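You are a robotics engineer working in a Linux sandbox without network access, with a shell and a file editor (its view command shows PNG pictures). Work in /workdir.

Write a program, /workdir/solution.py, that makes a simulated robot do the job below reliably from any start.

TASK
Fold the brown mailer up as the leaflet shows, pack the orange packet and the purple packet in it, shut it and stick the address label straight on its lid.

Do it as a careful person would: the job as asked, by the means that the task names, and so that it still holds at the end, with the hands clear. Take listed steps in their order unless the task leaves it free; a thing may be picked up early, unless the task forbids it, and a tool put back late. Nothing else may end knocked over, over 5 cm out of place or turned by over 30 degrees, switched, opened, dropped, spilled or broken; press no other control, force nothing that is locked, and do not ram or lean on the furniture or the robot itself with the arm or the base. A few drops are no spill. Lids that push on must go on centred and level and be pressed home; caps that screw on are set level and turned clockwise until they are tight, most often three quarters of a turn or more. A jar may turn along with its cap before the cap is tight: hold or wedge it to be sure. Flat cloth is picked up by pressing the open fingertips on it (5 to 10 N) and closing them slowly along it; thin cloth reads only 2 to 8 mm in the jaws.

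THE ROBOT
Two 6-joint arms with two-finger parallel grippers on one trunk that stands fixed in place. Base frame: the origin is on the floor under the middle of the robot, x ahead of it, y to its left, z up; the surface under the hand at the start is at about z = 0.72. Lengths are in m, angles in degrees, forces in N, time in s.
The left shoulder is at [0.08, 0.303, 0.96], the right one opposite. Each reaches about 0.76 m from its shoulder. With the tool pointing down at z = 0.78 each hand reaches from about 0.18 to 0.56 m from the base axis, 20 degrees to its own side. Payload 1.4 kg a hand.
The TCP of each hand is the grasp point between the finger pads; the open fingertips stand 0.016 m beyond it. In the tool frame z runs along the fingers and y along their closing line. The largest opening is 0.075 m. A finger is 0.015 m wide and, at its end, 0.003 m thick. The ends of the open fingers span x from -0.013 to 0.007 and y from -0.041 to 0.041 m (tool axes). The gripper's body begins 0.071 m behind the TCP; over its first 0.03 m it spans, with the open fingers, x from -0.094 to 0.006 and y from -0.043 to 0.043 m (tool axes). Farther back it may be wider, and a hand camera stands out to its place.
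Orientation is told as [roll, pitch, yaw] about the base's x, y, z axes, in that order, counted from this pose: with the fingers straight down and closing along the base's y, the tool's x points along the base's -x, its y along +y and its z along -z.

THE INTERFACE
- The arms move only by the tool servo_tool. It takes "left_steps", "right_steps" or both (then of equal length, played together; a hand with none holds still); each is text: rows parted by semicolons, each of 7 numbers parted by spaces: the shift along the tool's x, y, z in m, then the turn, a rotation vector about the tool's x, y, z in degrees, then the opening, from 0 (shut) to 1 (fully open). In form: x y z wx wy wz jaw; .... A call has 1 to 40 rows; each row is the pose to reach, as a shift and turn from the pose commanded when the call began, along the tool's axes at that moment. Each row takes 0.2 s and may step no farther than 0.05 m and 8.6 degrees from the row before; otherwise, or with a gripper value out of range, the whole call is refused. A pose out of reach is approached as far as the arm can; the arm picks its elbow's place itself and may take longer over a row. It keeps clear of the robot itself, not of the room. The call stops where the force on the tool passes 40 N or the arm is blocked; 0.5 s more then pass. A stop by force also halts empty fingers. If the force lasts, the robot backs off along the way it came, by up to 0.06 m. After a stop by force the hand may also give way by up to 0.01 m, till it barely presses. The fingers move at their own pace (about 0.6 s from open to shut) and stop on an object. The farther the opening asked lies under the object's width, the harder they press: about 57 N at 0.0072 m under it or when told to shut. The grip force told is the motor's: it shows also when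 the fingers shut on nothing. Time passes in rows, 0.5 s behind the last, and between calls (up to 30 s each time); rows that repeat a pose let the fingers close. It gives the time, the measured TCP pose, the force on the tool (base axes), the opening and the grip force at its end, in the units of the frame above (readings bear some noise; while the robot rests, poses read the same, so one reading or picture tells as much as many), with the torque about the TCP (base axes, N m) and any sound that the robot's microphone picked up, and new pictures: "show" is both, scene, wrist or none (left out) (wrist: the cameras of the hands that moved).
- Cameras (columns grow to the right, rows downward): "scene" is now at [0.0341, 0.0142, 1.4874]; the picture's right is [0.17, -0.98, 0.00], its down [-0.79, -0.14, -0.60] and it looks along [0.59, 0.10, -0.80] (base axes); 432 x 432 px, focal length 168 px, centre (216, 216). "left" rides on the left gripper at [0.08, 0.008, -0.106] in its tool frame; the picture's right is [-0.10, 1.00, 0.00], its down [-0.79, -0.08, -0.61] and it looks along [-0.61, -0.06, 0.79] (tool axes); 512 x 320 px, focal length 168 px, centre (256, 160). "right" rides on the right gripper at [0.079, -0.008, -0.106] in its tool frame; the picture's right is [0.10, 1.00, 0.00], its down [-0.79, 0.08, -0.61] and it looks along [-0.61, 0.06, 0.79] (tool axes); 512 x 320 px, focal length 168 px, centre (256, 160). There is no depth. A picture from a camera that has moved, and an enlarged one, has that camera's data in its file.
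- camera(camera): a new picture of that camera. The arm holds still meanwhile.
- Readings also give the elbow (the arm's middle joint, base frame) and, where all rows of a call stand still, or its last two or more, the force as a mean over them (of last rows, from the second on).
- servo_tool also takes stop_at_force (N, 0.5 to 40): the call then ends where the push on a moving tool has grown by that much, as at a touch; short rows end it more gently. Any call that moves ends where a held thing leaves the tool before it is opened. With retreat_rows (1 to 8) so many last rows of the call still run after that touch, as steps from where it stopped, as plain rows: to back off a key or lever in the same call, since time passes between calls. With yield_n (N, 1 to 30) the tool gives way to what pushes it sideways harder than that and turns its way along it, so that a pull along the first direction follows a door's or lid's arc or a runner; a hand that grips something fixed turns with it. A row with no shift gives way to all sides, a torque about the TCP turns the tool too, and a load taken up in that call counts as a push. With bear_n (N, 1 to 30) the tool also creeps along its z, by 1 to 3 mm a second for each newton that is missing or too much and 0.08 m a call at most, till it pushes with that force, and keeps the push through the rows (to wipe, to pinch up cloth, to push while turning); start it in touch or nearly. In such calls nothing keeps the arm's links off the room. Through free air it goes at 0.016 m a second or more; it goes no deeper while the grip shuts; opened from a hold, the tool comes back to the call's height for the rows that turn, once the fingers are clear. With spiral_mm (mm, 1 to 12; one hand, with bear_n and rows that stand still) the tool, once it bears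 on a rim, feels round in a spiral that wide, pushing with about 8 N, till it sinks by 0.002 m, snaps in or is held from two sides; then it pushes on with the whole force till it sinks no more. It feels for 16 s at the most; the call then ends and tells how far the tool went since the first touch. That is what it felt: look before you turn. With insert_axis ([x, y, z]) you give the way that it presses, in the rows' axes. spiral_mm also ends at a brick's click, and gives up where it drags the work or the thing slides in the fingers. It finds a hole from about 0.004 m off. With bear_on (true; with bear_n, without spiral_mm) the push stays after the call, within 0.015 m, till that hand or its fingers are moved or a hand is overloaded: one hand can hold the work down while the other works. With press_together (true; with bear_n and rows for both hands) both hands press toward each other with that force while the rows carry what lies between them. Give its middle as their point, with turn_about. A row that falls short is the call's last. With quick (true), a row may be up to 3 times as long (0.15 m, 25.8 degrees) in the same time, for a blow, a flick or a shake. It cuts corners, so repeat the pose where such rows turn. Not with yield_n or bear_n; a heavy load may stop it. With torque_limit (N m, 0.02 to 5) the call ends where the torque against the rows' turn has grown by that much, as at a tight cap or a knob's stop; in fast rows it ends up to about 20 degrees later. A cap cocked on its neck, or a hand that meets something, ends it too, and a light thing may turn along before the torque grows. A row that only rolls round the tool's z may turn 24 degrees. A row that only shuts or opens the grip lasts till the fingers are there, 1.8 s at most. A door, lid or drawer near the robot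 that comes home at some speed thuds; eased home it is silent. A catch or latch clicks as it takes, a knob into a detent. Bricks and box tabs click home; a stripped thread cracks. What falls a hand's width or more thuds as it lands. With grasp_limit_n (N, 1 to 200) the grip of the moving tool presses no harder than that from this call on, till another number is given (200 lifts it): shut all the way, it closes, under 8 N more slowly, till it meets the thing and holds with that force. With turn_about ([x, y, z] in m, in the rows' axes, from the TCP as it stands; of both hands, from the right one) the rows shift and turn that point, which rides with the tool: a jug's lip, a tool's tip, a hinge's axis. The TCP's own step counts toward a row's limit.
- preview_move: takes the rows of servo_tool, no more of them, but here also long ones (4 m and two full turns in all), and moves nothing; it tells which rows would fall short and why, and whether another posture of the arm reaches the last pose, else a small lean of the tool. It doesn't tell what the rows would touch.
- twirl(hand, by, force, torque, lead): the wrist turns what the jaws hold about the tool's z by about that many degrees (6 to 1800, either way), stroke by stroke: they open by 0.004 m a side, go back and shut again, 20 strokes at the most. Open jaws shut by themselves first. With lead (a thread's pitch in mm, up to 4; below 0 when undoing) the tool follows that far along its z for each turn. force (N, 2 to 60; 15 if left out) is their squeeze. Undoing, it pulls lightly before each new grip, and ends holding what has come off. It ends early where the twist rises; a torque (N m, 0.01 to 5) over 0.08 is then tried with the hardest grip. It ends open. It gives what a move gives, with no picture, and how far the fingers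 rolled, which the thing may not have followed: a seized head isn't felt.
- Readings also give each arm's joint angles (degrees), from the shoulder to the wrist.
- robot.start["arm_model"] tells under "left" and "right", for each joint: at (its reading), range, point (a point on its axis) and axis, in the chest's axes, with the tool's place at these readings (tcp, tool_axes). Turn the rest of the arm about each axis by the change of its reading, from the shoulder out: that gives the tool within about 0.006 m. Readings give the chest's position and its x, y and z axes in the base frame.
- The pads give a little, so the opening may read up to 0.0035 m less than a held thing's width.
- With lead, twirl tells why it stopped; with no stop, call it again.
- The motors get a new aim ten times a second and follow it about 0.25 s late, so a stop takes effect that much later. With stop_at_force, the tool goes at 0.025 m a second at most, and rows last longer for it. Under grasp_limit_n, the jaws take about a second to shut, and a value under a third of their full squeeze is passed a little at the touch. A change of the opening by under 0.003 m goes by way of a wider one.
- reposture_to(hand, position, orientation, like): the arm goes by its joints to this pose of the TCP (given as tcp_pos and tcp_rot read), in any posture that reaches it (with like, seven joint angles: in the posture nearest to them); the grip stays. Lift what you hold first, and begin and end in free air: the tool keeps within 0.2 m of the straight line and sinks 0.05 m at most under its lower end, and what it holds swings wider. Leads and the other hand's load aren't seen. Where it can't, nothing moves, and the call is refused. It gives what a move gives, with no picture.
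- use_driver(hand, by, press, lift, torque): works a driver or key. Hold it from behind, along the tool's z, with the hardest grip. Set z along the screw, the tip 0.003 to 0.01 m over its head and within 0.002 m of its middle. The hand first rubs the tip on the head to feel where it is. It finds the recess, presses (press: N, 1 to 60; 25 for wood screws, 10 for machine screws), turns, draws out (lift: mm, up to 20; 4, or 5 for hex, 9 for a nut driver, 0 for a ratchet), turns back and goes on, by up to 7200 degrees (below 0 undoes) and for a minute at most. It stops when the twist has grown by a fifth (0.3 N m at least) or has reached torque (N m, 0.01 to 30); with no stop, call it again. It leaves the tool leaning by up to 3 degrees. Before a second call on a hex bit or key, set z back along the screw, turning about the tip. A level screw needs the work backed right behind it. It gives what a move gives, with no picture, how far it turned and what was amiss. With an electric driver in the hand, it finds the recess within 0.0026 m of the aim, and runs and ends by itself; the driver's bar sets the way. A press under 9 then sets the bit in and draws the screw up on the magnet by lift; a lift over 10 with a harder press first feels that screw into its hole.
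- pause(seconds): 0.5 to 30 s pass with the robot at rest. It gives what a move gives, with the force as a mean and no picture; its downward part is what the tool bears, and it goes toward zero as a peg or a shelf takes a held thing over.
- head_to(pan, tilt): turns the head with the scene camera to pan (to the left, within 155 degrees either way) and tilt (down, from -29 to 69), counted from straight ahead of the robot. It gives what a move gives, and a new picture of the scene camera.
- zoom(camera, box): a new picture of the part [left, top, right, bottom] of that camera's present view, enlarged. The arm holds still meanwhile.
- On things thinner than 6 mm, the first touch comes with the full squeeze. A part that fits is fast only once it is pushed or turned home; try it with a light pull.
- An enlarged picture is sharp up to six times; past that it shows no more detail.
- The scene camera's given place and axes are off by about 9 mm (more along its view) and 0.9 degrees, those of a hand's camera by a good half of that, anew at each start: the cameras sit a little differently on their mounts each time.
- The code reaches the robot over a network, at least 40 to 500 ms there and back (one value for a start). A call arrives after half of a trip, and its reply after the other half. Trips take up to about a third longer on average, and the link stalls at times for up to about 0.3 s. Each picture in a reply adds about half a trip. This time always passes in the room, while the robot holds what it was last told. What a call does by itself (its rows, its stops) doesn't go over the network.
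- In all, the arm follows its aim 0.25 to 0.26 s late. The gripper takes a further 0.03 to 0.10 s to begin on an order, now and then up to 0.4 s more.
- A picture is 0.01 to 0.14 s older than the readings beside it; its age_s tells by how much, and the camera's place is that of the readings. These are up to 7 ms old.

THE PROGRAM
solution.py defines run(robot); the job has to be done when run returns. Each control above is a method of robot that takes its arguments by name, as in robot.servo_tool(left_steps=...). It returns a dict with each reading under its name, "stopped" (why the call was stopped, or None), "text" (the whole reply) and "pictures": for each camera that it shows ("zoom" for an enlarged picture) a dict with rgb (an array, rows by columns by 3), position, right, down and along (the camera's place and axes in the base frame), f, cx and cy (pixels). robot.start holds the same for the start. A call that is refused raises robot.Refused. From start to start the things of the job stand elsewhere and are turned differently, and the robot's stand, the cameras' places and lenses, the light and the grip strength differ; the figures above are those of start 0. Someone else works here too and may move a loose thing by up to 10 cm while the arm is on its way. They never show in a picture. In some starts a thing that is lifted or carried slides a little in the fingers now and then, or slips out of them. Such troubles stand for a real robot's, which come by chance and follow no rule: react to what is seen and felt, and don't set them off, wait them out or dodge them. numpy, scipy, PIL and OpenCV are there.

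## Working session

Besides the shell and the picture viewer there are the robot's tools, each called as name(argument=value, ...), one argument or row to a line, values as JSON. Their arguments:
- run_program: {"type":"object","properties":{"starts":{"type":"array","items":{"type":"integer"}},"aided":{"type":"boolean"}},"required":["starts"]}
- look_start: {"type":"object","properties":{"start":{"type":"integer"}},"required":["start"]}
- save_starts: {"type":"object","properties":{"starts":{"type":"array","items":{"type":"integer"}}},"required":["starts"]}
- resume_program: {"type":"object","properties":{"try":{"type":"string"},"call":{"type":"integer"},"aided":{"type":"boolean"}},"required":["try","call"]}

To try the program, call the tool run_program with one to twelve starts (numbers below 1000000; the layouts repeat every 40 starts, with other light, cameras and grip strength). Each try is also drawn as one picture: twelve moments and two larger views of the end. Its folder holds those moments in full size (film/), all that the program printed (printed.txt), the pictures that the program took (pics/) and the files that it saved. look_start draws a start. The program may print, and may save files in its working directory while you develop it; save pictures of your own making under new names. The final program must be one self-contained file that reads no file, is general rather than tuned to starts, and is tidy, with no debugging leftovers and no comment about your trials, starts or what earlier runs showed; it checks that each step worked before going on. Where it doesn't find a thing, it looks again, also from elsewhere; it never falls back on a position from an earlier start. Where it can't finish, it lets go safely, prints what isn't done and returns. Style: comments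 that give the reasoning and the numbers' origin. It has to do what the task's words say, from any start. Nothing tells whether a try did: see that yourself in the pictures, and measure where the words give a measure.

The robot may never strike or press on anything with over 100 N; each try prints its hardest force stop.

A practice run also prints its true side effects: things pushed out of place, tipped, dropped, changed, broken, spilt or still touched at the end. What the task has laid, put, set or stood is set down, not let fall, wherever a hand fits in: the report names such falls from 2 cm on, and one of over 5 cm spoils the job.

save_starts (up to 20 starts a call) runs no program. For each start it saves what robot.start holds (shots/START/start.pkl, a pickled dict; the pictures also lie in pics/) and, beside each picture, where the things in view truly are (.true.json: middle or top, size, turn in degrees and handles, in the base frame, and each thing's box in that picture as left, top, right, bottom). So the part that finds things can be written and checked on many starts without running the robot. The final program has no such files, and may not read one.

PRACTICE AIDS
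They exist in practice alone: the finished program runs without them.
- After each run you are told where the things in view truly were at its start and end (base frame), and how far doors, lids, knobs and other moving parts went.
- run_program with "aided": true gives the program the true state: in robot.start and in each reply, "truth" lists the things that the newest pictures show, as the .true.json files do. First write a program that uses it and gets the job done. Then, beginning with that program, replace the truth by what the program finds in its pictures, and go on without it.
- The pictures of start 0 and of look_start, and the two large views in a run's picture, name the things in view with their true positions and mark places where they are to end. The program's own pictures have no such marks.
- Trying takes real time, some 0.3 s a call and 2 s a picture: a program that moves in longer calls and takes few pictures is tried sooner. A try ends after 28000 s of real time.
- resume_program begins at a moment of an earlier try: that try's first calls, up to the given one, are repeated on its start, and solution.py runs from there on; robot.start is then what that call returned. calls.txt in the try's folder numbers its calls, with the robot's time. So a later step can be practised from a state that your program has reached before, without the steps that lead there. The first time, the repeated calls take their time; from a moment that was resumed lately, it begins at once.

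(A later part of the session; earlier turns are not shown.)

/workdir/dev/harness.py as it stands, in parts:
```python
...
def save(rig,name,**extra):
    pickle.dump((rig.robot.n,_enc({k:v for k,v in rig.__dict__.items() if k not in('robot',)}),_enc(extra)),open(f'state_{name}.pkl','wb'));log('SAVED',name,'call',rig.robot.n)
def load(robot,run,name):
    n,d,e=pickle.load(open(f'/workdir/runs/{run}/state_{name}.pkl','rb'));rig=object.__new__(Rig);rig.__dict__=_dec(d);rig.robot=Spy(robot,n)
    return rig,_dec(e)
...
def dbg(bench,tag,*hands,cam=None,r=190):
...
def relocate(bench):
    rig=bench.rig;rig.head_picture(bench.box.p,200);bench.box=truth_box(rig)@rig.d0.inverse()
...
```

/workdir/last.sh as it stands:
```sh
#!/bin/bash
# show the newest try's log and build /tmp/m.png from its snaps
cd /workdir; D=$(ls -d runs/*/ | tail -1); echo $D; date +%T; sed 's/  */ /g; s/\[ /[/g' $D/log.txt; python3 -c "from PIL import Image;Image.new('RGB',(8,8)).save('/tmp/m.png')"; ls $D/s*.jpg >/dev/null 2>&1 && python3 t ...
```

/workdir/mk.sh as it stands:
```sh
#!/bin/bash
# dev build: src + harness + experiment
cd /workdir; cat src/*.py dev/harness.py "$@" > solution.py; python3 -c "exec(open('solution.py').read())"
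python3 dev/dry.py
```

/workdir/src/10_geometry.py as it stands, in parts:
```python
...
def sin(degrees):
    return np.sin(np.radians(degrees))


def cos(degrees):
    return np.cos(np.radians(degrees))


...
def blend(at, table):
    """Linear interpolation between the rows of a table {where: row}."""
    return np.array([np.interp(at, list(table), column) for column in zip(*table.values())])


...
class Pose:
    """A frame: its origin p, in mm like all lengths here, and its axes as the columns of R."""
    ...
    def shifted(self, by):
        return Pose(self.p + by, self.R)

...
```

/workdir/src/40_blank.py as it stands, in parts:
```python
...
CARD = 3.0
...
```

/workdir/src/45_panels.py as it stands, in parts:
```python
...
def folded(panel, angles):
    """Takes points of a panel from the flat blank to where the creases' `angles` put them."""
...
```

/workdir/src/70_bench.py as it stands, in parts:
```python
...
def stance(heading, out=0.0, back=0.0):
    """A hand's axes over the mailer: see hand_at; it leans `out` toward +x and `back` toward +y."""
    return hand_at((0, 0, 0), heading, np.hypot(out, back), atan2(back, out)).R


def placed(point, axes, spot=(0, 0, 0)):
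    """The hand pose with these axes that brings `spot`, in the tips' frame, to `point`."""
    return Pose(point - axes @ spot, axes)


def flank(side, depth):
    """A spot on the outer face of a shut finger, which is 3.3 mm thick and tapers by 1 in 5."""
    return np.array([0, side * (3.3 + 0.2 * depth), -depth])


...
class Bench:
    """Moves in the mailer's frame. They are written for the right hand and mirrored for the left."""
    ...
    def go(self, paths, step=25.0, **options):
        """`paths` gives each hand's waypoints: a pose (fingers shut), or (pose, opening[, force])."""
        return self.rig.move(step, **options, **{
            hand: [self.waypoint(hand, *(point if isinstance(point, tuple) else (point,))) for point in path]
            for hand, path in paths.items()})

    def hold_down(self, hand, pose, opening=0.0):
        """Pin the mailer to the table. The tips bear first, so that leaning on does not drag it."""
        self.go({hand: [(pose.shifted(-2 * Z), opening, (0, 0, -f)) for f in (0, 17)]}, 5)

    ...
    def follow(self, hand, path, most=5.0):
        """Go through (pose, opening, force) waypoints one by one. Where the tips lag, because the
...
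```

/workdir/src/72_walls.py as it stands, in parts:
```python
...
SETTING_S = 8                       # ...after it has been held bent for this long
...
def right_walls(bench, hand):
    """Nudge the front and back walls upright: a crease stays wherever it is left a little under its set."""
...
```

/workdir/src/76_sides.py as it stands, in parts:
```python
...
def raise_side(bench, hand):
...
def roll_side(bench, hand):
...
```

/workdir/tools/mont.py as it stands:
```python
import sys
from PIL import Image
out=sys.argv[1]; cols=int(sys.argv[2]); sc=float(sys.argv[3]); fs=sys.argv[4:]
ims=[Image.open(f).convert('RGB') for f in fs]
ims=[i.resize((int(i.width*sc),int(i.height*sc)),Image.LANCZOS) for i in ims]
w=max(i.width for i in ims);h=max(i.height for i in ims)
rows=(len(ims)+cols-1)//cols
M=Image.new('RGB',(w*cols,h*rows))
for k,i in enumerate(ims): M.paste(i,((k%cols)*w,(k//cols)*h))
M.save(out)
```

resume_program(
  try="051_start1",
  call=132,
  aided=true,
)

```text
start 1: the program ran to its end; ended at 345 s after 33 calls; force stops 0; side effects: ord mailer is still touched; picture: runs/058_start1/film.png
truly, at the start (base frame, m): brown mailer middle [0.414, -0.024, 0.721], turned -91.0 degrees; orange packet middle [0.505, 0.259, 0.728], turned 54.0 degrees; brown mailer inside top [0.418, -0.024, 0.723], turned -91.0 degrees; purple packet middle [0.601, 0.2, 0.728], turned 85.0 degrees; address label middle [0.459, -0.368, 0.795], turned -84.0 degrees; brown mailer right front ear middle [0.333, -0.125, 0.721], turned to -0.0 degrees (shut 90.0, open 0.0); pin cap middle [0.38, 0.535, 0.738], turned -47.0 degrees; brown mailer right wall top middle [0.412, -0.166, 0.721], turned to 0.0 degrees (shut 90.0, open 0.0); brown mailer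 right outer wall middle [0.412, -0.135, 0.721], turned to -0.0 degrees (shut 90.0, open 0.0); brown mailer right inner wall middle [0.411, -0.196, 0.721], turned to 0.0 degrees (shut 90.0, open 0.0); brown mailer front wall middle [0.334, -0.023, 0.721], turned to 0.0 degrees (shut 90.0, open 0.0); wooden hub middle [0.39, 0.615, 0.746], turned -118.0 degrees; axle cap middle [0.445, 0.534, 0.742], turned 81.0 degrees; brown mailer right back ear middle [0.491, -0.128, 0.721], turned to 0.0 degrees (shut 90.0, open 0.0); bobbin cradle middle [0.465, 0.58, 0.73], turned -90.0 degrees; brown mailer back wall middle [0.494, -0.025, 0.721], turned to -0.0 degrees (shut 90.0, open 0.0)
truly, at the end (base frame, m): brown mailer middle [0.367, -0.014, 0.721], turned -81.0 degrees; orange packet middle [0.505, 0.259, 0.728], turned 54.0 degrees; brown mailer inside top [0.371, -0.013, 0.723], turned -81.0 degrees; purple packet middle [0.601, 0.2, 0.728], turned 85.0 degrees; address label middle [0.459, -0.368, 0.795], turned -84.0 degrees; brown mailer right inner wall middle [0.382, -0.106, 0.784], turned to 64.6 degrees (shut 90.0, open 0.0); brown mailer left outer wall middle [0.349, 0.095, 0.722], turned to 0.7 degrees (shut 90.0, open 0.0); brown mailer right wall top middle [0.386, -0.13, 0.768], turned to 36.9 degrees (shut 90.0, open 0.0); brown mailer front wall middle [0.308, -0.024, 0.748], turned to 76.0 degrees (shut 90.0, open 0.0); brown mailer back wall middle [0.426, -0.004, 0.748], turned to 73.6 degrees (shut 90.0, open 0.0); brown mailer right front ear middle [0.344, -0.104, 0.752], turned to 78.3 degrees (shut 90.0, open 0.0); brown mailer left front ear middle [0.292, 0.078, 0.747], turned to -1.0 degrees (shut 90.0, open 0.0); brown mailer left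 back ear middle [0.409, 0.097, 0.746], turned to -0.8 degrees (shut 90.0, open 0.0); brown mailer right lid wing middle [0.459, -0.092, 0.825], turned to 0.9 degrees (shut 90.0, open 0.0); brown mailer right outer wall middle [0.383, -0.113, 0.743], turned to 52.0 degrees (shut 90.0, open 0.0); brown mailer right back ear middle [0.419, -0.092, 0.753], turned to 75.7 degrees (shut 90.0, open 0.0)
truly, parts that move: brown mailer right front ear turns from 90 (shut) to 0 (open) degrees: -0 at the start, -0 to 102.5 on the way, 78.3 at the end; brown mailer right wall top turns from 90 (shut) to 0 (open) degrees: 0 at the start, -0.2 to 72.2 on the way, 36.9 at the end; brown mailer right outer wall turns from 90 (shut) to 0 (open) degrees: -0 at the start, -0 to 92.4 on the way, 52 at the end; brown mailer right inner wall turns from 90 (shut) to 0 (open) degrees: 0 at the start, -5.2 to 115.5 on the way, 64.6 at the end; brown mailer front wall turns from 90 (shut) to 0 (open) degrees: 0 at the start, 0 to 76.1 on the way, 76 at the end; brown mailer right back ear turns from 90 (shut) to 0 (open) degrees: 0 at the start, 0 to 107.2 on the way, 75.7 at the end; brown mailer back wall turns from 90 (shut) to 0 (open) degrees: -0 at the start, -0 to 73.6 on the way, 73.6 at the end; brown mailer left inner wall turns from 90 (shut) to 0 (open) degrees: 1.1 at the start, 1.1 to 1.1 on the way, 1.1 at the end
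```

```bash
cd /workdir && ./last.sh 4 0.7
```

```text
runs/058_start1/
18:54:37
#137 t295 stroke d[0 -0 0] B=73 F=76 Lfe=-1 Rbe=76 Rfe=78 Ri=-2 Rt=3 |r [148.4 5.8 57.8] e[-2 1 0] F[1 -2 0]
#142 t307 stroke d[0 -0 0] Ri=13 Ro=3 Rt=58 |r [157.8 2.4 61. ] e[7 -3 4] F[3 -4 2]
#146 t314 gripped d[0 -0 0] Ro=4 Rt=72 |r [142.1 5.1 43.1] e[2 -2 1] F[-1 -1 2] w2.0
#148 t322 up d[1 1 0] B=72 Rbe=91 Rfe=90 Ri=-5 Ro=90 Rt=15 |r [73.8 7.5 96.2] e[9 -2 -1] F[5 -4 -6] w2.0
#150 t326 let go d[1 1 0] Rfe=78 Ri=2 Ro=49 Rt=36 |r [123.7 6.7 115.9] e[1 0 0] F[-1 -1 -3] w20.0
SAVED raised call 150
#153 t331 over d[1 1 0] F=74 Rbe=92 Rfe=91 Ri=19 Ro=88 Rt=62 |r [71.3 1.9 53.7] e[0 -1 2] F[0 -1 4] w70.2
#155 t333 110 d[1 1 0] Rbe=107 Rfe=102 Ri=39 Ro=92 |r [63. 1.9 44.3] e[-2 1 4] F[2 -4 5] w45.2
#157 t335 150 d[1 1 0] Rbe=98 Rfe=98 Ri=96 Rt=46 |r [69.9 4.5 31.7] e[-2 4 4] F[-1 2 8] w28.4
#159 t338 11 d[1 1 0] Rbe=89 Rfe=90 Ri=115 Ro=90 |r [76.7 4.5 28.3] e[-3 4 6] F[4 -5 16] w17.4
#161 t340 pinched d[1 2 0] B=73 F=76 Ri=112 |r [76.2 4.6 28.4] e[-4 5 6] F[1 -2 15] w19.0
#164 t343 off d[1 2 0] Rbe=76 Rfe=78 Ri=65 Ro=52 Rt=37 |r [79.9 -0.2 91.5] e[0 0 -1] F[-1 1 -4] w29.9
SAVED side call 165
```

```bash
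cd /workdir
cat > src/74_ears.py <<'E'
# -------------------------------------------------------------------- ears

# Strokes that turn an ear in: by its angle, the stance in which only the fingertips touch the card.
EAR_STROKES = {
    1: [{-25: (90, 45, 10), 0: (90, 45, 10), 40: (88, 50, 5), 70: (82, 56, -8), 110: (80, 60, -16)},
        {25: (180, 42, -26), 90: (180, 42, -26), 154: (190, 42, -20)}],
    -1: [{-25: (180, 20, -24), 0: (180, 20, -24), 45: (180, 38, -14), 90: (165, 44, -10), 154: (145, 42, -4)}]}


def turn_ear(bench, hand, side):
    """`side` is 1 for the back ear, -1 for the front one."""
    def on_ear(angle, force=0.0):
        along, inward = np.array([(cos(angle), -side * sin(angle), 0), (-sin(angle), -side * cos(angle), 0)])
        height = np.interp(angle, (55, 70, 140), (16, 22, 15))
        return Pose((80, side * 52.5, height) + 36 * along - 5 * inward, stance(*blend(angle, stroke))), 0, force * inward

    for stroke in EAR_STROKES[side]:
        first, last = min(stroke), max(stroke)
        start = on_ear(first)[0]
        bench.go({hand: [start.shifted((50, -30 * side, 40)), start.shifted((35, 0, 5)), start]})
        bench.go({hand: [on_ear(a, 3 if a < 60 else 2) for a in range(first + 25, last, 18)]}, 8)
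        bench.follow(hand, [on_ear(last, 2)])
        bench.rig.reply = bench.rig.robot.pause(seconds=SETTING_S if last > 150 else 2)
        dbg(bench, "most", hand, cam="truth")
        end = on_ear(0.45 * last - 10)[0]
        bench.go({hand: [on_ear(a * last) for a in (0.85, 0.7, 0.55)] + [end, end.shifted((50, 0, 50))]}, 15)
    dbg(bench, "off", hand, cam="truth")


E
cat > dev/e2.py <<'E'
def main(robot):
    rig,e=load(robot,'051_start1','held');bench=Bench(rig,e['B'])
    del EAR_STROKES[1][0];s=EAR_STROKES[-1][0];del s[-25],s[0]
    turn_ear(bench,'right',1);turn_ear(bench,'right',-1)
    raise_side(bench,'right')
    right_walls(bench,'right')
    save(rig,'raised',B=bench.box)
    roll_side(bench,'right')
    relocate(bench);save(rig,'side',B=bench.box)
E
./mk.sh dev/e2.py
```

```text
dry done
```

resume_program(
  try="051_start1",
  call=132,
  aided=true,
)

```text
start 1: the program ran to its end; ended at 407 s after 56 calls; force stops 0; side effects: ord mailer is still touched; picture: runs/059_start1/film.png
truly, at the start (base frame, m): brown mailer middle [0.414, -0.024, 0.721], turned -91.0 degrees; orange packet middle [0.505, 0.259, 0.728], turned 54.0 degrees; brown mailer inside top [0.418, -0.024, 0.723], turned -91.0 degrees; purple packet middle [0.601, 0.2, 0.728], turned 85.0 degrees; address label middle [0.459, -0.368, 0.795], turned -84.0 degrees; brown mailer right front ear middle [0.333, -0.125, 0.721], turned to -0.0 degrees (shut 90.0, open 0.0); pin cap middle [0.38, 0.535, 0.738], turned -47.0 degrees; brown mailer right wall top middle [0.412, -0.166, 0.721], turned to 0.0 degrees (shut 90.0, open 0.0); brown mailer right outer wall middle [0.412, -0.135, 0.721], turned to -0.0 degrees (shut 90.0, open 0.0); brown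 mailer right inner wall middle [0.411, -0.196, 0.721], turned to 0.0 degrees (shut 90.0, open 0.0); brown mailer front wall middle [0.334, -0.023, 0.721], turned to 0.0 degrees (shut 90.0, open 0.0); wooden hub middle [0.39, 0.615, 0.746], turned -118.0 degrees; axle cap middle [0.445, 0.534, 0.742], turned 81.0 degrees; brown mailer right back ear middle [0.491, -0.128, 0.721], turned to 0.0 degrees (shut 90.0, open 0.0); bobbin cradle middle [0.465, 0.58, 0.73], turned -90.0 degrees; brown mailer back wall middle [0.494, -0.025, 0.721], turned to -0.0 degrees (shut 90.0, open 0.0)
truly, at the end (base frame, m): brown mailer middle [0.367, -0.015, 0.721], turned -81.0 degrees; orange packet middle [0.505, 0.259, 0.728], turned 54.0 degrees; brown mailer inside top [0.371, -0.014, 0.723], turned -81.0 degrees; purple packet middle [0.601, 0.2, 0.728], turned 85.0 degrees; address label middle [0.459, -0.368, 0.795], turned -84.0 degrees; brown mailer right inner wall middle [0.382, -0.107, 0.783], turned to 65.4 degrees (shut 90.0, open 0.0); brown mailer left outer wall middle [0.349, 0.095, 0.722], turned to 0.2 degrees (shut 90.0, open 0.0); brown mailer front wall middle [0.311, -0.024, 0.748], turned to 80.3 degrees (shut 90.0, open 0.0); brown mailer back wall middle [0.425, -0.005, 0.749], turned to 78.0 degrees (shut 90.0, open 0.0); brown mailer right wall top middle [0.386, -0.131, 0.768], turned to 37.3 degrees (shut 90.0, open 0.0); brown mailer right lid wing middle [0.453, -0.094, 0.826], turned to 3.9 degrees (shut 90.0, open 0.0); brown mailer right front ear middle [0.346, -0.1, 0.751], turned to 88.4 degrees (shut 90.0, open 0.0); brown mailer left front ear middle [0.294, 0.078, 0.747], turned to -1.0 degrees (shut 90.0, open 0.0); brown mailer left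 back ear middle [0.408, 0.096, 0.747], turned to -0.7 degrees (shut 90.0, open 0.0); brown mailer right back ear middle [0.415, -0.089, 0.752], turned to 87.2 degrees (shut 90.0, open 0.0); brown mailer right outer wall middle [0.383, -0.114, 0.743], turned to 51.6 degrees (shut 90.0, open 0.0)
truly, parts that move: brown mailer right front ear turns from 90 (shut) to 0 (open) degrees: -0 at the start, -0 to 150.6 on the way, 88.4 at the end; brown mailer right wall top turns from 90 (shut) to 0 (open) degrees: 0 at the start, -0.2 to 74.3 on the way, 37.3 at the end; brown mailer right outer wall turns from 90 (shut) to 0 (open) degrees: -0 at the start, -0 to 91.2 on the way, 51.6 at the end; brown mailer right inner wall turns from 90 (shut) to 0 (open) degrees: 0 at the start, -5.4 to 117.1 on the way, 65.4 at the end; brown mailer front wall turns from 90 (shut) to 0 (open) degrees: 0 at the start, 0 to 81.7 on the way, 80.3 at the end; brown mailer right back ear turns from 90 (shut) to 0 (open) degrees: 0 at the start, 0 to 150.5 on the way, 87.2 at the end; brown mailer back wall turns from 90 (shut) to 0 (open) degrees: -0 at the start, -0 to 80.5 on the way, 78 at the end; brown mailer left inner wall turns from 90 (shut) to 0 (open) degrees: 1.1 at the start, 0.6 to 1.1 on the way, 0.6 at the end
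```

```bash
cd /workdir && ./last.sh 4 0.7
```

```text
runs/059_start1/
18:58:29
 lag [1. -5. -5.] F [-1. 1.3 -1.1]
 lag [0. -4. -3.] F [-1.3 1.1 -2. ]
 lag [0. -1. -1.] F [-1.3 0.9 -2.1]
#139 t299 most d[0 -0 0] B=67 F=76 Lfe=-1 Lid=5 Rbe=148 Rfe=78 |r [49.6 33.8 15.8] e[0 2 1] F[1 -2 3]
#141 t303 off d[0 -0 0] Rbe=87 |r [153.3 24.2 67.3] e[1 0 0] F[-1 3 -2]
 lag [2. 4. -1.] F [-0.3 -1. -0.3]
 lag [1. 3. -1.] F [-0.1 -0.4 -0.6]
#147 t319 most d[1 -0 0] F=73 Rfe=149 |r [48.9 -35.3 15.6] e[-1 2 1] F[1 -2 1]
#149 t323 off d[1 -0 0] Rfe=89 |r [153.6 -25.5 66.3] e[1 -1 -1] F[0 1 -3]
#154 t337 stroke d[1 1 0] Ri=-2 Rt=3 |r [148.9 5. 57.7] e[-2 0 0] F[3 -3 1]
#159 t349 stroke d[1 1 0] Ri=13 Ro=3 Rt=58 |r [158.6 1.6 61. ] e[7 -4 4] F[3 -2 1]
#163 t356 gripped d[1 1 0] Rt=74 |r [141.9 6.2 42.8] e[2 -1 1] F[1 0 2] w2.1
#165 t364 up d[1 2 0] Rbe=93 Rfe=93 Ri=-5 Ro=91 Rt=15 |r [73.3 8.4 96.4] e[9 -2 0] F[6 -4 -6] w2.1
#167 t368 let go d[1 2 0] Rfe=89 Ri=1 Ro=49 Rt=36 |r [122.9 6.8 115.3] e[0 0 -1] F[0 1 -2] w19.9
#173 t388 righted d[2 2 0] B=78 F=80 Lid=2 Lw=-12 Rw=7 |r [150. 0.1 123.4] e[0 0 -2] F[1 5 -1]
SAVED raised call 173
#176 t393 over d[2 2 0] Rbe=94 Rfe=90 Ri=15 Ro=90 Rt=63 |r [70.2 2.8 53.7] e[-1 0 2] F[0 -1 4] w70.3
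#178 t395 110 d[2 2 0] F=82 Rbe=96 Ri=37 Rt=69 |r [64.1 3.1 43.3] e[-1 2 3] F[3 -4 3] w45.2
#180 t398 150 d[2 2 0] Ri=76 Rt=68 |r [71.3 4.4 31. ] e[-1 4 4] F[3 -3 7] w28.8
#182 t400 11 d[2 2 0] B=80 Rbe=90 Ri=111 Rt=63 |r [80.5 4.5 28. ] e[1 4 6] F[3 -3 12] w11.9
#184 t403 pinched d[2 2 0] Ri=117 Rw=4 |r [80.9 4.6 26.9] e[1 5 5] F[5 -5 9] w8.7
#187 t405 off d[2 2 0] B=78 F=80 Rbe=87 Rfe=88 Ri=65 Ro=52 Rt=37 |r [78.3 0.5 92. ] e[-1 1 0] F[0 0 -4] w29.8
SAVED side call 188
```

```bash
cd /workdir
cat > dev/e3.py <<'E'
def main(robot):
    rig,e=load(robot,'036_start1','front');bench=Bench(rig,e['B']);hand='right';dbg(bench,'',hand,'left')
    held=Pose((50, 30, CARD), stance(180, 40, -5))
    def on_wall(angle):
        depth = 10
        wall, axes = folded("front", {"front": angle}), stance(180, 28, np.interp(angle, (60, 105), (-14, -8)))
        if angle < 102: return placed(wall @ (45, -107.2, 0), axes, flank(-1, depth))
        return placed(wall @ (45, depth - 107.2, 0), axes, flank(-1, 0))
    s=on_wall(55)
    bench.go({'left': [(held.shifted(z * Z), 36) for z in (80, 10)], hand: [s.shifted(60 * Z), s]});bench.hold_down('left',held,36)
    bench.go({hand:[(on_wall(a), 0, 3 * np.array((0, sin(a), cos(a)))) for a in range(80, 145, 14)]},8)
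    for f in(5,10,18,28):
        bench.go({hand:[(on_wall(145), 0, f * np.array((0, .3, -.95)))]},8,rest=5);dbg(bench,str(f),hand,cam='truth')
    rig.reply=rig.robot.pause(seconds=25);dbg(bench,'held',hand,cam='right')
    bench.go({hand: [on_wall(120), on_wall(95), on_wall(70), on_wall(70).shifted(50 * Z)]});dbg(bench,'off',hand,cam='truth')
E
./mk.sh dev/e3.py
```

```text
dry done
```

resume_program(
  try="036_start1",
  call=77,
  aided=true,
)

```text
start 1: the program ran to its end; ended at 194 s after 15 calls; force stops 0; side effects: ord mailer is still touched; picture: runs/060_start1/film.png
truly, at the start (base frame, m): brown mailer middle [0.414, -0.024, 0.721], turned -91.0 degrees; orange packet middle [0.505, 0.259, 0.728], turned 54.0 degrees; brown mailer inside top [0.418, -0.024, 0.723], turned -91.0 degrees; purple packet middle [0.601, 0.2, 0.728], turned 85.0 degrees; address label middle [0.459, -0.368, 0.795], turned -84.0 degrees; brown mailer right front ear middle [0.333, -0.125, 0.721], turned to -0.0 degrees (shut 90.0, open 0.0); pin cap middle [0.38, 0.535, 0.738], turned -47.0 degrees; brown mailer right wall top middle [0.412, -0.166, 0.721], turned to 0.0 degrees (shut 90.0, open 0.0); brown mailer right outer wall middle [0.412, -0.135, 0.721], turned to -0.0 degrees (shut 90.0, open 0.0); brown mailer right inner wall middle [0.411, -0.196, 0.721], turned to 0.0 degrees (shut 90.0, open 0.0); brown mailer front wall middle [0.334, -0.023, 0.721], turned to 0.0 degrees (shut 90.0, open 0.0); wooden hub middle [0.39, 0.615, 0.746], turned -118.0 degrees; axle cap middle [0.445, 0.534, 0.742], turned 81.0 degrees; brown mailer right back ear middle [0.491, -0.128, 0.721], turned to 0.0 degrees (shut 90.0, open 0.0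); bobbin cradle middle [0.465, 0.58, 0.73], turned -90.0 degrees; brown mailer back wall middle [0.494, -0.025, 0.721], turned to -0.0 degrees (shut 90.0, open 0.0)
truly, at the end (base frame, m): brown mailer middle [0.381, -0.005, 0.721], turned -85.0 degrees; orange packet middle [0.505, 0.259, 0.728], turned 54.0 degrees; brown mailer inside top [0.385, -0.004, 0.723], turned -85.0 degrees; purple packet middle [0.601, 0.2, 0.728], turned 85.0 degrees; address label middle [0.459, -0.368, 0.795], turned -84.0 degrees; brown mailer left outer wall middle [0.371, 0.106, 0.722], turned to 0.1 degrees (shut 90.0, open 0.0); brown mailer left back ear middle [0.45, 0.105, 0.722], turned to 0.1 degrees (shut 90.0, open 0.0); brown mailer back wall middle [0.461, 0.003, 0.721], turned to 0.0 degrees (shut 90.0, open 0.0); brown mailer left wall top middle [0.368, 0.137, 0.722], turned to -0.2 degrees (shut 90.0, open 0.0); brown mailer front wall middle [0.331, -0.009, 0.749], turned to 94.7 degrees (shut 90.0, open 0.0); brown mailer right front ear middle [0.326, -0.108, 0.749], turned to -39.2 degrees (shut 90.0, open 0.0); brown mailer left front ear middle [0.307, 0.087, 0.749], turned to -39.2 degrees (shut 90.0, open 0.0); brown mailer left inner wall middle [0.365, 0.167, 0.722], turned to 0.2 degrees (shut 90.0, open 0.0); brown mailer left lid wing middle [0.531, 0.102, 0.722], turned to 0.0 degrees (shut 90.0, open 0.0); brown mailer lid middle [0.539, 0.01, 0.722], turned to -0.0 degrees (shut 90.0, open 0.0); brown mailer right outer wall middle [0.391, -0.115, 0.722], turned to 0.1 degrees (shut 90.0, open 0.0)
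truly, parts that move: brown mailer right front ear turns from 90 (shut) to 0 (open) degrees: -0 at the start, -69.4 to -0 on the way, -39.2 at the end; brown mailer right wall top turns from 90 (shut) to 0 (open) degrees: 0 at the start, -0.2 to 0 on the way, -0.2 at the end; brown mailer right outer wall turns from 90 (shut) to 0 (open) degrees: -0 at the start, -0 to 0.1 on the way, 0.1 at the end; brown mailer right inner wall turns from 90 (shut) to 0 (open) degrees: 0 at the start, 0 to 0 on the way, 0 at the end; brown mailer front wall turns from 90 (shut) to 0 (open) degrees: 0 at the start, 0 to 158 on the way, 94.7 at the end; brown mailer right back ear turns from 90 (shut) to 0 (open) degrees: 0 at the start, 0 to 0 on the way, 0 at the end; brown mailer back wall turns from 90 (shut) to 0 (open) degrees: -0 at the start, -0 to -0 on the way, 0 at the end; brown mailer left outer wall turns from 90 (shut) to 0 (open) degrees: 0.1 at the start, 0.1 to 0.1 on the way, 0.1 at the end
```

```bash
cd /workdir && ./last.sh 4 0.7
```

```text
runs/060_start1/
18:59:54
#77 t145 d[-0 -0 0] F=80 Lfe=-1 Rfe=-1 |r [26.2 -82.2 89.1] e[0 -1 0] F[-1 4 -2] |l [52.3 26.7 71.6] e[-1 -1 -1] F[0 0 -3] w36.5
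#82 t157 5 d[0 1 0] F=142 Lfe=-16 Rfe=-16 |r [44.4 -19.4 29.5] e[-5 1 5] F[1 -5 11]
#84 t160 10 d[0 1 0] F=145 Lfe=-23 Rfe=-23 |r [45. -18.5 27.7] e[-10 2 7] F[0 -2 12]
#86 t162 18 d[0 1 0] F=149 Lfe=-38 Rfe=-38 |r [45.3 -16.6 24.4] e[-17 5 9] F[1 -4 13]
#88 t165 28 d[0 1 0] F=157 Lfe=-65 Rfe=-65 |r [46.7 -13.9 19.1] e[-25 8 10] F[-4 -2 11]
#90 t191 held d[2 1 0] F=158 Lfe=-69 Rfe=-69 |r [47.5 -13.4 18.6] e[-25 9 10] F[-3 -2 9]
#92 t194 off d[2 1 0] F=95 Lfe=-39 Rfe=-39 |r [39.1 -77.1 92.4] e[-1 -1 0] F[-2 1 -4]
```

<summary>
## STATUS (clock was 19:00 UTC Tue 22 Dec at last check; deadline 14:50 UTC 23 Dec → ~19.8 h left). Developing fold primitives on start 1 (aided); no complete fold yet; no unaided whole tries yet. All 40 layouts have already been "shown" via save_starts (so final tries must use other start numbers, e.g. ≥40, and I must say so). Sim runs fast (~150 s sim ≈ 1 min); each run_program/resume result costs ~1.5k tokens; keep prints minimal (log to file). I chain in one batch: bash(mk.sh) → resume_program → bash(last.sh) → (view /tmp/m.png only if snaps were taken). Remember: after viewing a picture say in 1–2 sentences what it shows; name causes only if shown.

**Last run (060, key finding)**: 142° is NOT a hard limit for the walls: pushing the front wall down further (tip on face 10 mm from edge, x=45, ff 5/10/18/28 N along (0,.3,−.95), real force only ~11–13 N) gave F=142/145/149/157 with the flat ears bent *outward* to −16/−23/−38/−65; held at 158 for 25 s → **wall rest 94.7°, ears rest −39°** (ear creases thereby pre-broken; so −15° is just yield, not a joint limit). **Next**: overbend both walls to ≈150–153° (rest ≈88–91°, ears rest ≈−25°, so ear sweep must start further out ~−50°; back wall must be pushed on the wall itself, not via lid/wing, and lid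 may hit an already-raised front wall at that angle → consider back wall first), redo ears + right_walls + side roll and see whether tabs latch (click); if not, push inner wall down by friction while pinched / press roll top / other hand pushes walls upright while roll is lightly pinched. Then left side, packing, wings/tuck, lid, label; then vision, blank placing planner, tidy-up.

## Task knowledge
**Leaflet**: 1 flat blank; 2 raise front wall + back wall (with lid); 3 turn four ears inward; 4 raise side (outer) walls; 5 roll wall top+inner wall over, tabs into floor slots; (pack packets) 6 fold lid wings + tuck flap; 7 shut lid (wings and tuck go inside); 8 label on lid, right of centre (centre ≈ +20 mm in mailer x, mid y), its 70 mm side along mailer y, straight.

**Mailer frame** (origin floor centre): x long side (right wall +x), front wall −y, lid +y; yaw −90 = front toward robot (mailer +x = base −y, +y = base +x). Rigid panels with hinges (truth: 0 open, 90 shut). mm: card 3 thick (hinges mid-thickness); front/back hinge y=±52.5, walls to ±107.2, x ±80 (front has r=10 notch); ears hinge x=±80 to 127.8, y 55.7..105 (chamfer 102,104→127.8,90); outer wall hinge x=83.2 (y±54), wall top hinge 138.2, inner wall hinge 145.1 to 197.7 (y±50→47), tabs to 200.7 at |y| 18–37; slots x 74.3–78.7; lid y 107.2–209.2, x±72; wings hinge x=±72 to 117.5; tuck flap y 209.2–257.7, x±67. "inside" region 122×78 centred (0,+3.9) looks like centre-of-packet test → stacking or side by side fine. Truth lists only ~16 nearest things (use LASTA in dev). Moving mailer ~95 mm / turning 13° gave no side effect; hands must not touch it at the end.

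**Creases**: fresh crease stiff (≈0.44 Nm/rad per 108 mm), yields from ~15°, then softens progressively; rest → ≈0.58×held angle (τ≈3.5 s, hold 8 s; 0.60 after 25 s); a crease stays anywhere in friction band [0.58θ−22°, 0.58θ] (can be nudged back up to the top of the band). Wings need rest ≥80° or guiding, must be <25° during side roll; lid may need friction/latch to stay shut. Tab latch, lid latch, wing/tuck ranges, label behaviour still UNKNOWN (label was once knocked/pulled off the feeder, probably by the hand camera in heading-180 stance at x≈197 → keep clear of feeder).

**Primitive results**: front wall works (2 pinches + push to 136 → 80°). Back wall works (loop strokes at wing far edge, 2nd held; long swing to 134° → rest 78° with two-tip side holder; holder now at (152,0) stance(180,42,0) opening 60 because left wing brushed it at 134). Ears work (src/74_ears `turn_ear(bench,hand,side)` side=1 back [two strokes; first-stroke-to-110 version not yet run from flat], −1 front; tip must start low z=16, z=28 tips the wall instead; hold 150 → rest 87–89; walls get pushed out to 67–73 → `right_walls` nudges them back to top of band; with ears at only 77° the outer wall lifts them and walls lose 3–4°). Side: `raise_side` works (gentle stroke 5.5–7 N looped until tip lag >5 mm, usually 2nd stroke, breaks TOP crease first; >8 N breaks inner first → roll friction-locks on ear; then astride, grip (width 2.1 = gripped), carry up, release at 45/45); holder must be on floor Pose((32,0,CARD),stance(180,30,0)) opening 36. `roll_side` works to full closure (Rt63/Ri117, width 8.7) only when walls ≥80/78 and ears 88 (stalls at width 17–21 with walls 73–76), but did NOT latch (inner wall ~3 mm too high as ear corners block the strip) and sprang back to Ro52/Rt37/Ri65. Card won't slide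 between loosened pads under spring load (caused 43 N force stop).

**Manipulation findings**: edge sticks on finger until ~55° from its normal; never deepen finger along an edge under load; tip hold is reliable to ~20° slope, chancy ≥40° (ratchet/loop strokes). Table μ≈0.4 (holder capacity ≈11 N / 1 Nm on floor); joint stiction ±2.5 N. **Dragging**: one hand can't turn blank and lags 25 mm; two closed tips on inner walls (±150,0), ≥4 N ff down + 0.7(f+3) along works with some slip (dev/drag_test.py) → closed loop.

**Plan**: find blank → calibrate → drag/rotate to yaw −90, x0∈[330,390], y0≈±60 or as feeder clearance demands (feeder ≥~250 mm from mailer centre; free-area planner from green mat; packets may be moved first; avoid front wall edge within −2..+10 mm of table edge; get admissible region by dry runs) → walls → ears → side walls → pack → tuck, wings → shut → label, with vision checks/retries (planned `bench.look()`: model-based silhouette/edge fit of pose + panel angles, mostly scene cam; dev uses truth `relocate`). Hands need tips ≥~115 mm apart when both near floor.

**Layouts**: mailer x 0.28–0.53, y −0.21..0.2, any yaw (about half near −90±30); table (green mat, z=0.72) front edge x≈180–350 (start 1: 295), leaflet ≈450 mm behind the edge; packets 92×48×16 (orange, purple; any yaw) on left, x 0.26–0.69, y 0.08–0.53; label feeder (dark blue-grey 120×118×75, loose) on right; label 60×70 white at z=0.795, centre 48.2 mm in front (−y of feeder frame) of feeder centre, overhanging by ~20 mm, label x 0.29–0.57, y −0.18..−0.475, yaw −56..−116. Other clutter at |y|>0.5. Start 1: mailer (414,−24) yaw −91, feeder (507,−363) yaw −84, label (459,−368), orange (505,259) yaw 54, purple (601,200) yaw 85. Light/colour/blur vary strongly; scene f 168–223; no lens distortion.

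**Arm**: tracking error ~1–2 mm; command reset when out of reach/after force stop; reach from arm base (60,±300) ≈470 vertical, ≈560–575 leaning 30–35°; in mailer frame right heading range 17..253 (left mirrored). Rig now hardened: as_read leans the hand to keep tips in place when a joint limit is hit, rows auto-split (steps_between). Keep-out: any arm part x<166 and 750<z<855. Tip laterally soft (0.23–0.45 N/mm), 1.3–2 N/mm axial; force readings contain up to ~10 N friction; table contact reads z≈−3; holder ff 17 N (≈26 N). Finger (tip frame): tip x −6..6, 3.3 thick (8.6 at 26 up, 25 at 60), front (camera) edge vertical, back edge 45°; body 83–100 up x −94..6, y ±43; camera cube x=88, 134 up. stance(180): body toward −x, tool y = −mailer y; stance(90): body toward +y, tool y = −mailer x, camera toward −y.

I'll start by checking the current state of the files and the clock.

```bash
cd /workdir && ls -la . src dev && wc -l src/* dev/*.py && cat mk.sh last.sh
```

```text
.:
total 96
drwxr-xr-x  9 agent agent  4096 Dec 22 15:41 .
drwxr-xr-x 22 root  root   4096 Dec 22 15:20 ..
drwxr-xr-x  2 agent agent  4096 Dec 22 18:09 dev
-rwxr-xr-x  1 agent agent   348 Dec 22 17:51 last.sh
-rwxr-xr-x  1 agent agent   178 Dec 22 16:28 mk.sh
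drwxr-xr-x  2 agent agent  4096 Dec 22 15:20 pics
drwxr-xr-x 60 agent agent  4096 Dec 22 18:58 runs
drwxr-xr-x 42 agent agent  4096 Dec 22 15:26 shots
-rw-r--r--  1 agent agent 44587 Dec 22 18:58 solution.py
drwxr-xr-x  2 agent agent  4096 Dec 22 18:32 src
drwxr-xr-x  3 agent agent  4096 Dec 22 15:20 start0
drwxr-xr-x  2 agent agent  4096 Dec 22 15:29 tools

dev:
total 60
drwxr-xr-x 2 agent agent 4096 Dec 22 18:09 .
drwxr-xr-x 9 agent agent 4096 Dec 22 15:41 ..
-rw-r--r-- 1 agent agent 1348 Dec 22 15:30 base0.py
-rw-r--r-- 1 agent agent 5753 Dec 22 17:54 design.py
-rw-r--r-- 1 agent agent 1403 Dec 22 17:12 drag_test.py
-rw-r--r-- 1 agent agent 1699 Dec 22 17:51 dry.py
-rw-r--r-- 1 agent agent  381 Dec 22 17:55 e1.py
-rw-r--r-- 1 agent agent  377 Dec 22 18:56 e2.py
-rw-r--r-- 1 agent agent 1089 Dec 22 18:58 e3.py
-rw-r--r-- 1 agent agent 3922 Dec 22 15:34 fit0.py
-rw-r--r-- 1 agent agent 1762 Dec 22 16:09 handmodel.py
-rw-r--r-- 1 agent agent 4864 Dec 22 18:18 harness.py
-rw-r--r-- 1 agent agent  185 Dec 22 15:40 lib.py

src:
total 68
drwxr-xr-x 2 agent agent 4096 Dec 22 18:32 .
drwxr-xr-x 9 agent agent 4096 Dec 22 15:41 ..
-rw-r--r-- 1 agent agent 2370 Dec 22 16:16 10_geometry.py
-rw-r--r-- 1 agent agent 2909 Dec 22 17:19 20_kinematics.py
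-rw-r--r-- 1 agent agent 4282 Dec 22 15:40 30_vision.py
-rw-r--r-- 1 agent agent 4245 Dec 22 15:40 40_blank.py
-rw-r--r-- 1 agent agent  959 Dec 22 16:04 45_panels.py
-rw-r--r-- 1 agent agent 6858 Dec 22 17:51 50_rig.py
-rw-r--r-- 1 agent agent 2580 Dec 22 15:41 60_calibrate.py
-rw-r--r-- 1 agent agent 3529 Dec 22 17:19 70_bench.py
-rw-r--r-- 1 agent agent 5707 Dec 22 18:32 72_walls.py
-rw-r--r-- 1 agent agent 1595 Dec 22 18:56 74_ears.py
-rw-r--r-- 1 agent agent 3600 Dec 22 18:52 76_sides.py
   94 src/10_geometry.py
   70 src/20_kinematics.py
   89 src/30_vision.py
   80 src/40_blank.py
   18 src/45_panels.py
  140 src/50_rig.py
   53 src/60_calibrate.py
   74 src/70_bench.py
  109 src/72_walls.py
   29 src/74_ears.py
   66 src/76_sides.py
   27 dev/base0.py
   88 dev/design.py
   26 dev/drag_test.py
   26 dev/dry.py
    6 dev/e1.py
    9 dev/e2.py
   15 dev/e3.py
   55 dev/fit0.py
   27 dev/handmodel.py
   77 dev/harness.py
    3 dev/lib.py
 1181 total
#!/bin/bash
# dev build: src + harness + experiment
cd /workdir; cat src/*.py dev/harness.py "$@" > solution.py; python3 -c "exec(open('solution.py').read())"
python3 dev/dry.py
#!/bin/bash
# show the newest try's log and build /tmp/m.png from its snaps
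cd /workdir; D=$(ls -d runs/*/ | tail -1); echo $D; date +%T; sed 's/  */ /g; s/\[ /[/g' $D/log.txt; python3 -c "from PIL import Image;Image.new('RGB',(8,8)).save('/tmp/m.png')"; ls $D/s*.jpg >/dev/null 2>&1 && python3 tools/mont.py /tmp/m.png ${1:-4} ${2:-0.8} $D/s*.jpg
```

```bash
cd /workdir && cat src/10_geometry.py src/45_panels.py src/50_rig.py src/70_bench.py
```

```text
import cv2
import numpy as np
from scipy.ndimage import gaussian_filter, map_coordinates
from scipy.optimize import least_squares
from scipy.spatial.transform import Rotation

MM = 0.001
TABLE_Z = 720.0                     # from the task's text
HANDS = ("left", "right")
X, Y, Z = np.eye(3)


class Failed(Exception):
    """A step could not be done, even after looking and trying again."""


# ---------------------------------------------------------------- geometry

def sin(degrees):
    return np.sin(np.radians(degrees))


def cos(degrees):
    return np.cos(np.radians(degrees))


def atan2(y, x):
    return np.degrees(np.arctan2(y, x))


def wrap(degrees, period=360):
    return (degrees + period / 2) % period - period / 2


def unit(v):
    v = np.asarray(v, float)
    return v / np.linalg.norm(v, axis=-1, keepdims=True)


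def blend(at, table):
    """Linear interpolation between the rows of a table {where: row}."""
    return np.array([np.interp(at, list(table), column) for column in zip(*table.values())])


def rx(a):
    c, s = cos(a), sin(a)
    return np.array([[1, 0, 0], [0, c, -s], [0, s, c]])


def ry(a):
    c, s = cos(a), sin(a)
    return np.array([[c, 0, s], [0, 1, 0], [-s, 0, c]])


def rz(a):
    c, s = cos(a), sin(a)
    return np.array([[c, -s, 0], [s, c, 0], [0, 0, 1]])


def turn(vector):
    """Rotation matrix of a rotation vector in degrees."""
    return cv2.Rodrigues(np.radians(np.asarray(vector, float)))[0]


def turn_vector(matrix):
    return Rotation.from_matrix(matrix).as_rotvec(degrees=True)


class Pose:
    """A frame: its origin p, in mm like all lengths here, and its axes as the columns of R."""

    def __init__(self, p=(0, 0, 0), R=np.eye(3)):
        self.p, self.R = np.array(p, float), np.array(R, float)

    def __matmul__(self, other):
        if isinstance(other, Pose):
            return Pose(self.p + self.R @ other.p, self.R @ other.R)
        return np.asarray(other, float) @ self.R.T + self.p

    def inverse(self):
        return Pose(-self.R.T @ self.p, self.R.T)

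    def shifted(self, by):
        return Pose(self.p + by, self.R)

    def toward(self, other, share):
        return Pose(self.p + share * (other.p - self.p),
                    self.R @ turn(share * turn_vector(self.R.T @ other.R)))

    @property
    def yaw(self):
        return atan2(self.R[1, 0], self.R[0, 0])


# Every panel of the right half or the middle: its parent, a point of its crease on the flat
# blank, and the direction (degrees from x) in which it lies from that crease.
CREASES = {"front": ("floor", (0, -52.5), -90), "back": ("floor", (0, 52.5), 90),
           "lid": ("back", (0, 107.2), 90), "tuck": ("lid", (0, 209.2), 90),
           "front ear": ("front", (80, 0), 0), "back ear": ("back", (80, 0), 0), "wing": ("lid", (72, 0), 0),
           "outer": ("floor", (83.2, 0), 0), "top": ("outer", (138.2, 0), 0), "inner": ("top", (145.1, 0), 0)}


def folded(panel, angles):
    """Takes points of a panel from the flat blank to where the creases' `angles` put them."""
    if panel == "floor":
        return Pose()
    parent, point, direction = CREASES[panel]
    hinge = np.array([*point, CARD / 2])
    R = turn(angles.get(panel, 0) * np.array([sin(direction), -cos(direction), 0]))
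    return folded(parent, angles) @ Pose(hinge - R @ hinge, R)


# ----------------------------------------------------------------- the rig

FULL_OPENING = 75.0


def hand_at(p, heading, lean=0.0, toward=0.0):
    """Fingertips at p, pointing down, with the gripper's body on the `heading` side of them and
    its camera opposite; then the whole hand leant by `lean` to the side `toward`."""
    return Pose(p, turn(lean * np.array([-sin(toward), cos(toward), 0])) @ rz(heading) @ FINGERS_DOWN)


def steps_between(starts, goals, shift, angle):
    """Even steps from one (pose, opening) of each hand to the next, none over `shift` and `angle`."""
    count = 1
    for hand, (start, was) in starts.items():
        goal, opening = goals[hand]
        # The fingers need three rows for their whole way.
        count = max(count, np.linalg.norm(goal.p - start.p) / shift, abs(opening - was) / 25.01,
                    np.linalg.norm(turn_vector(start.R.T @ goal.R)) / angle)
    return [{hand: (start.toward(goals[hand][0], share), was + share * (goals[hand][1] - was))
             for hand, (start, was) in starts.items()} for share in np.linspace(0, 1, int(np.ceil(count)) + 1)[1:]]


class Arm:
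    """One arm's commanded pose, and what tells its true pose from the one that it reads."""

    def __init__(self, hand):
        self.hand = hand
        self.offsets = np.zeros(6)      # true joint angles less those read
        self.mount = None               # the camera's true pose in the tips' frame
        self.command = None
        self.opening = FULL_OPENING

    def true(self, read):
        return forward(self.hand, inverse(self.hand, read) + self.offsets)

    def as_read(self, true):
        """The pose to ask for. Where a joint would pass its limit, the hand leans to keep the tips in place."""
        def miss(joints):
            pose = forward(self.hand, joints + self.offsets)
            return np.r_[pose.p - true.p, 0.2 * turn_vector(true.R.T @ pose.R)]

        q, limits = inverse(self.hand, true) - self.offsets, (JOINT_LOW + 1, JOINT_HIGH - 1)
        if (q != np.clip(q, *limits)).any():
            q = least_squares(miss, np.clip(q, *limits), bounds=limits, method="dogbox", max_nfev=15).x
        return forward(self.hand, q)


class Rig:
    """Both arms and the cameras, addressed in true poses of the base frame."""

    def __init__(self, robot):
        self.robot = robot
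        self.reply = robot.start
        self.head = None                # the scene camera's calibrated pose
        self.arms = {hand: Arm(hand) for hand in HANDS}
        for hand, arm in self.arms.items():
            arm.command = self.read(hand)
            arm.mount = arm.command.inverse() @ Picture(robot.start["pictures"][hand]).pose

    def read(self, hand):
        roll, pitch, yaw = self.reply[hand + "_tcp_rot"]
        R = rz(yaw) @ ry(pitch) @ rx(roll) @ FINGERS_DOWN
        return Pose(np.array(self.reply[hand + "_tcp_pos"]) / MM, R) @ TCP_TO_TIP

    def tip(self, hand):
        return self.arms[hand].true(self.read(hand))

    def aim(self, hand):
        return self.arms[hand].true(self.arms[hand].command)

    def width(self, hand):
        return self.reply[hand + "_grip_width"] / MM

    def move(self, step=25.0, rest=0, left=None, right=None, **options):
        """Go through each hand's waypoints, the n-th of both together, at most `step` mm a row.

        A waypoint is a pose or (pose, opening). Returns why the robot stopped short, or None.
        """
        paths = {hand: path if isinstance(path, list) else [path]
                 for hand, path in zip(HANDS, (left, right)) if path is not None}
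        rows = {hand: [(self.arms[hand].command, self.arms[hand].opening)] for hand in paths}
        here = {hand: (self.aim(hand), self.arms[hand].opening) for hand in paths}
        for index in range(max(map(len, paths.values()))):
            there = {hand: path[min(index, len(path) - 1)] for hand, path in paths.items()}
            there = {hand: goal if isinstance(goal, tuple) else (goal, here[hand][1]) for hand, goal in there.items()}
            for row in steps_between(here, there, step, min(7.5, step)):
                asked = {hand: (self.arms[hand].as_read(pose), opening) for hand, (pose, opening) in row.items()}
                # The robot refuses rows of over 50 mm or 8.6 degrees.
                for part in steps_between({hand: rows[hand][-1] for hand in rows}, asked, 46, 8.4):
                    for hand in rows:
                        rows[hand].append(part[hand])
            here = there
        rows = {hand: path[1:] + path[-1:] * rest for hand, path in rows.items()}
        for first in range(0, len(next(iter(rows.values()))), 40):
            stopped = self.send({hand: path[first:first + 40] for hand, path in rows.items()}, options)
            if stopped:
                return stopped
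        return None

    def send(self, rows, options):
        steps = {}
        for hand, path in rows.items():
            arm = self.arms[hand]
            back, lines = arm.command.inverse(), []
            for arm.command, arm.opening in path:
                shift = back @ arm.command @ TCP_TO_TIP.inverse()
                row = [*(shift.p + TCP_TO_TIP.p) * MM, *turn_vector(shift.R), arm.opening / FULL_OPENING]
                lines.append(" ".join(f"{value:.5f}" for value in row))
            steps[hand + "_steps"] = "; ".join(lines)
        self.reply = self.robot.servo_tool(**steps, **options)
        for hand in rows:
            # Rows count from the robot's own command, which stays where a cut-short move ended.
            if self.reply["stopped"] or f"{hand} hand out of reach" in self.reply["text"]:
                self.arms[hand].command = self.read(hand)
        return self.reply["stopped"]

    def hand_picture(self, hand):
        picture = Picture(self.robot.camera(camera=hand)["pictures"][hand])
        picture.pose = self.tip(hand) @ self.arms[hand].mount
        return picture

    def aim_head(self):
        self.overview = Picture(self.robot.head_to(pan=0, tilt=60)["pictures"]["scene"])
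        self.head = self.overview.pose

    def head_picture(self, middle, radius):
        """An enlarged scene picture of everything within `radius` of the point `middle`."""
        column, row = self.overview.project(np.array(middle, float), self.head)
        half = self.overview.f * radius / np.linalg.norm(middle - self.head.p)
        box = np.clip([column - half, row - half, column + half, row + half], 0, 431)
        picture = Picture(self.robot.zoom(camera="scene", box=[int(v) for v in box])["pictures"]["zoom"])
        picture.pose = self.head
        return picture

    def park(self, *hands):
        """Out of the scene camera's view of the work, high over everything on the table."""
        self.move(40, **{hand: hand_at((300, 370 * SIDE[hand], 930), 0) for hand in hands})


# --------------------------------------------------------------- the bench

def stance(heading, out=0.0, back=0.0):
    """A hand's axes over the mailer: see hand_at; it leans `out` toward +x and `back` toward +y."""
    return hand_at((0, 0, 0), heading, np.hypot(out, back), atan2(back, out)).R


def placed(point, axes, spot=(0, 0, 0)):
    """The hand pose with these axes that brings `spot`, in the tips' frame, to `point`."""
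    return Pose(point - axes @ spot, axes)


def flank(side, depth):
    """A spot on the outer face of a shut finger, which is 3.3 mm thick and tapers by 1 in 5."""
    return np.array([0, side * (3.3 + 0.2 * depth), -depth])


def front_edge(depth):
    return np.array([6.0, 0, -depth])


class Bench:
    """Moves in the mailer's frame. They are written for the right hand and mirrored for the left."""

    def __init__(self, rig, box):
        self.rig, self.box = rig, box

    @staticmethod
    def mirrored(hand, pose):
        flip = -SIDE[hand]
        return Pose(pose.p * (flip, 1, 1), np.diag([flip, 1, 1]) @ pose.R @ np.diag([1, flip, 1]))

    def tip(self, hand):
        return self.mirrored(hand, self.box.inverse() @ self.rig.tip(hand))

    def waypoint(self, hand, pose, opening=0.0, force=(0, 0, 0)):
        force = self.box.R @ (np.array(force) * (-SIDE[hand], 1, 1))
        return pushing(hand, self.box @ self.mirrored(hand, pose), force), opening

    def go(self, paths, step=25.0, **options):
        """`paths` gives each hand's waypoints: a pose (fingers shut), or (pose, opening[, force])."""
        return self.rig.move(step, **options, **{
            hand: [self.waypoint(hand, *(point if isinstance(point, tuple) else (point,))) for point in path]
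            for hand, path in paths.items()})

    def hold_down(self, hand, pose, opening=0.0):
        """Pin the mailer to the table. The tips bear first, so that leaning on does not drag it."""
        self.go({hand: [(pose.shifted(-2 * Z), opening, (0, 0, -f)) for f in (0, 17)]}, 5)

    def feel_edge(self, hand, pose, force, opening=0.0):
        """Feel for the table, then along it for the edge expected at `pose`; returns how far off they are."""
        way = unit(force)
        self.go({hand: [(pose.shifted(z * Z - 7 * way), opening) for z in (6, -8)]}, 5)
        level = (self.tip(hand).p - pose.p) * Z
        self.go({hand: [(pose.shifted(level - 7 * way), opening), (pose.shifted(level + 3 * way), opening, force),
                        (pose.shifted(level + 3 * way), opening, force - 7 * Z)]}, 6)
        return level + way * ((self.tip(hand).p - pose.p) @ way)

    def follow(self, hand, path, most=5.0):
        """Go through (pose, opening, force) waypoints one by one. Where the tips lag, because the
        card resists more than `force`, lean on harder, by up to `most` N."""
        axes, extra = self.box.R * (-SIDE[hand], 1, 1), np.zeros(3)
        for pose, opening, force in path:
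            for _ in range(3):
                self.go({hand: [(pose, opening, force + extra)]}, 10)
                lag = pose.p - self.tip(hand).p
                # The added 1 mm per N keeps the stiff direction, along the hand, from taking all the force.
                extra += np.linalg.solve(axes.T @ give(hand, self.rig.tip(hand)) @ axes + np.eye(3), lag)
                extra *= min(1, most / (np.linalg.norm(extra) + 1e-9))
                if VERB: log("    lag", lag.round(), "F", (force + extra).round(1))
                if np.linalg.norm(lag) < 4:
                    break
```

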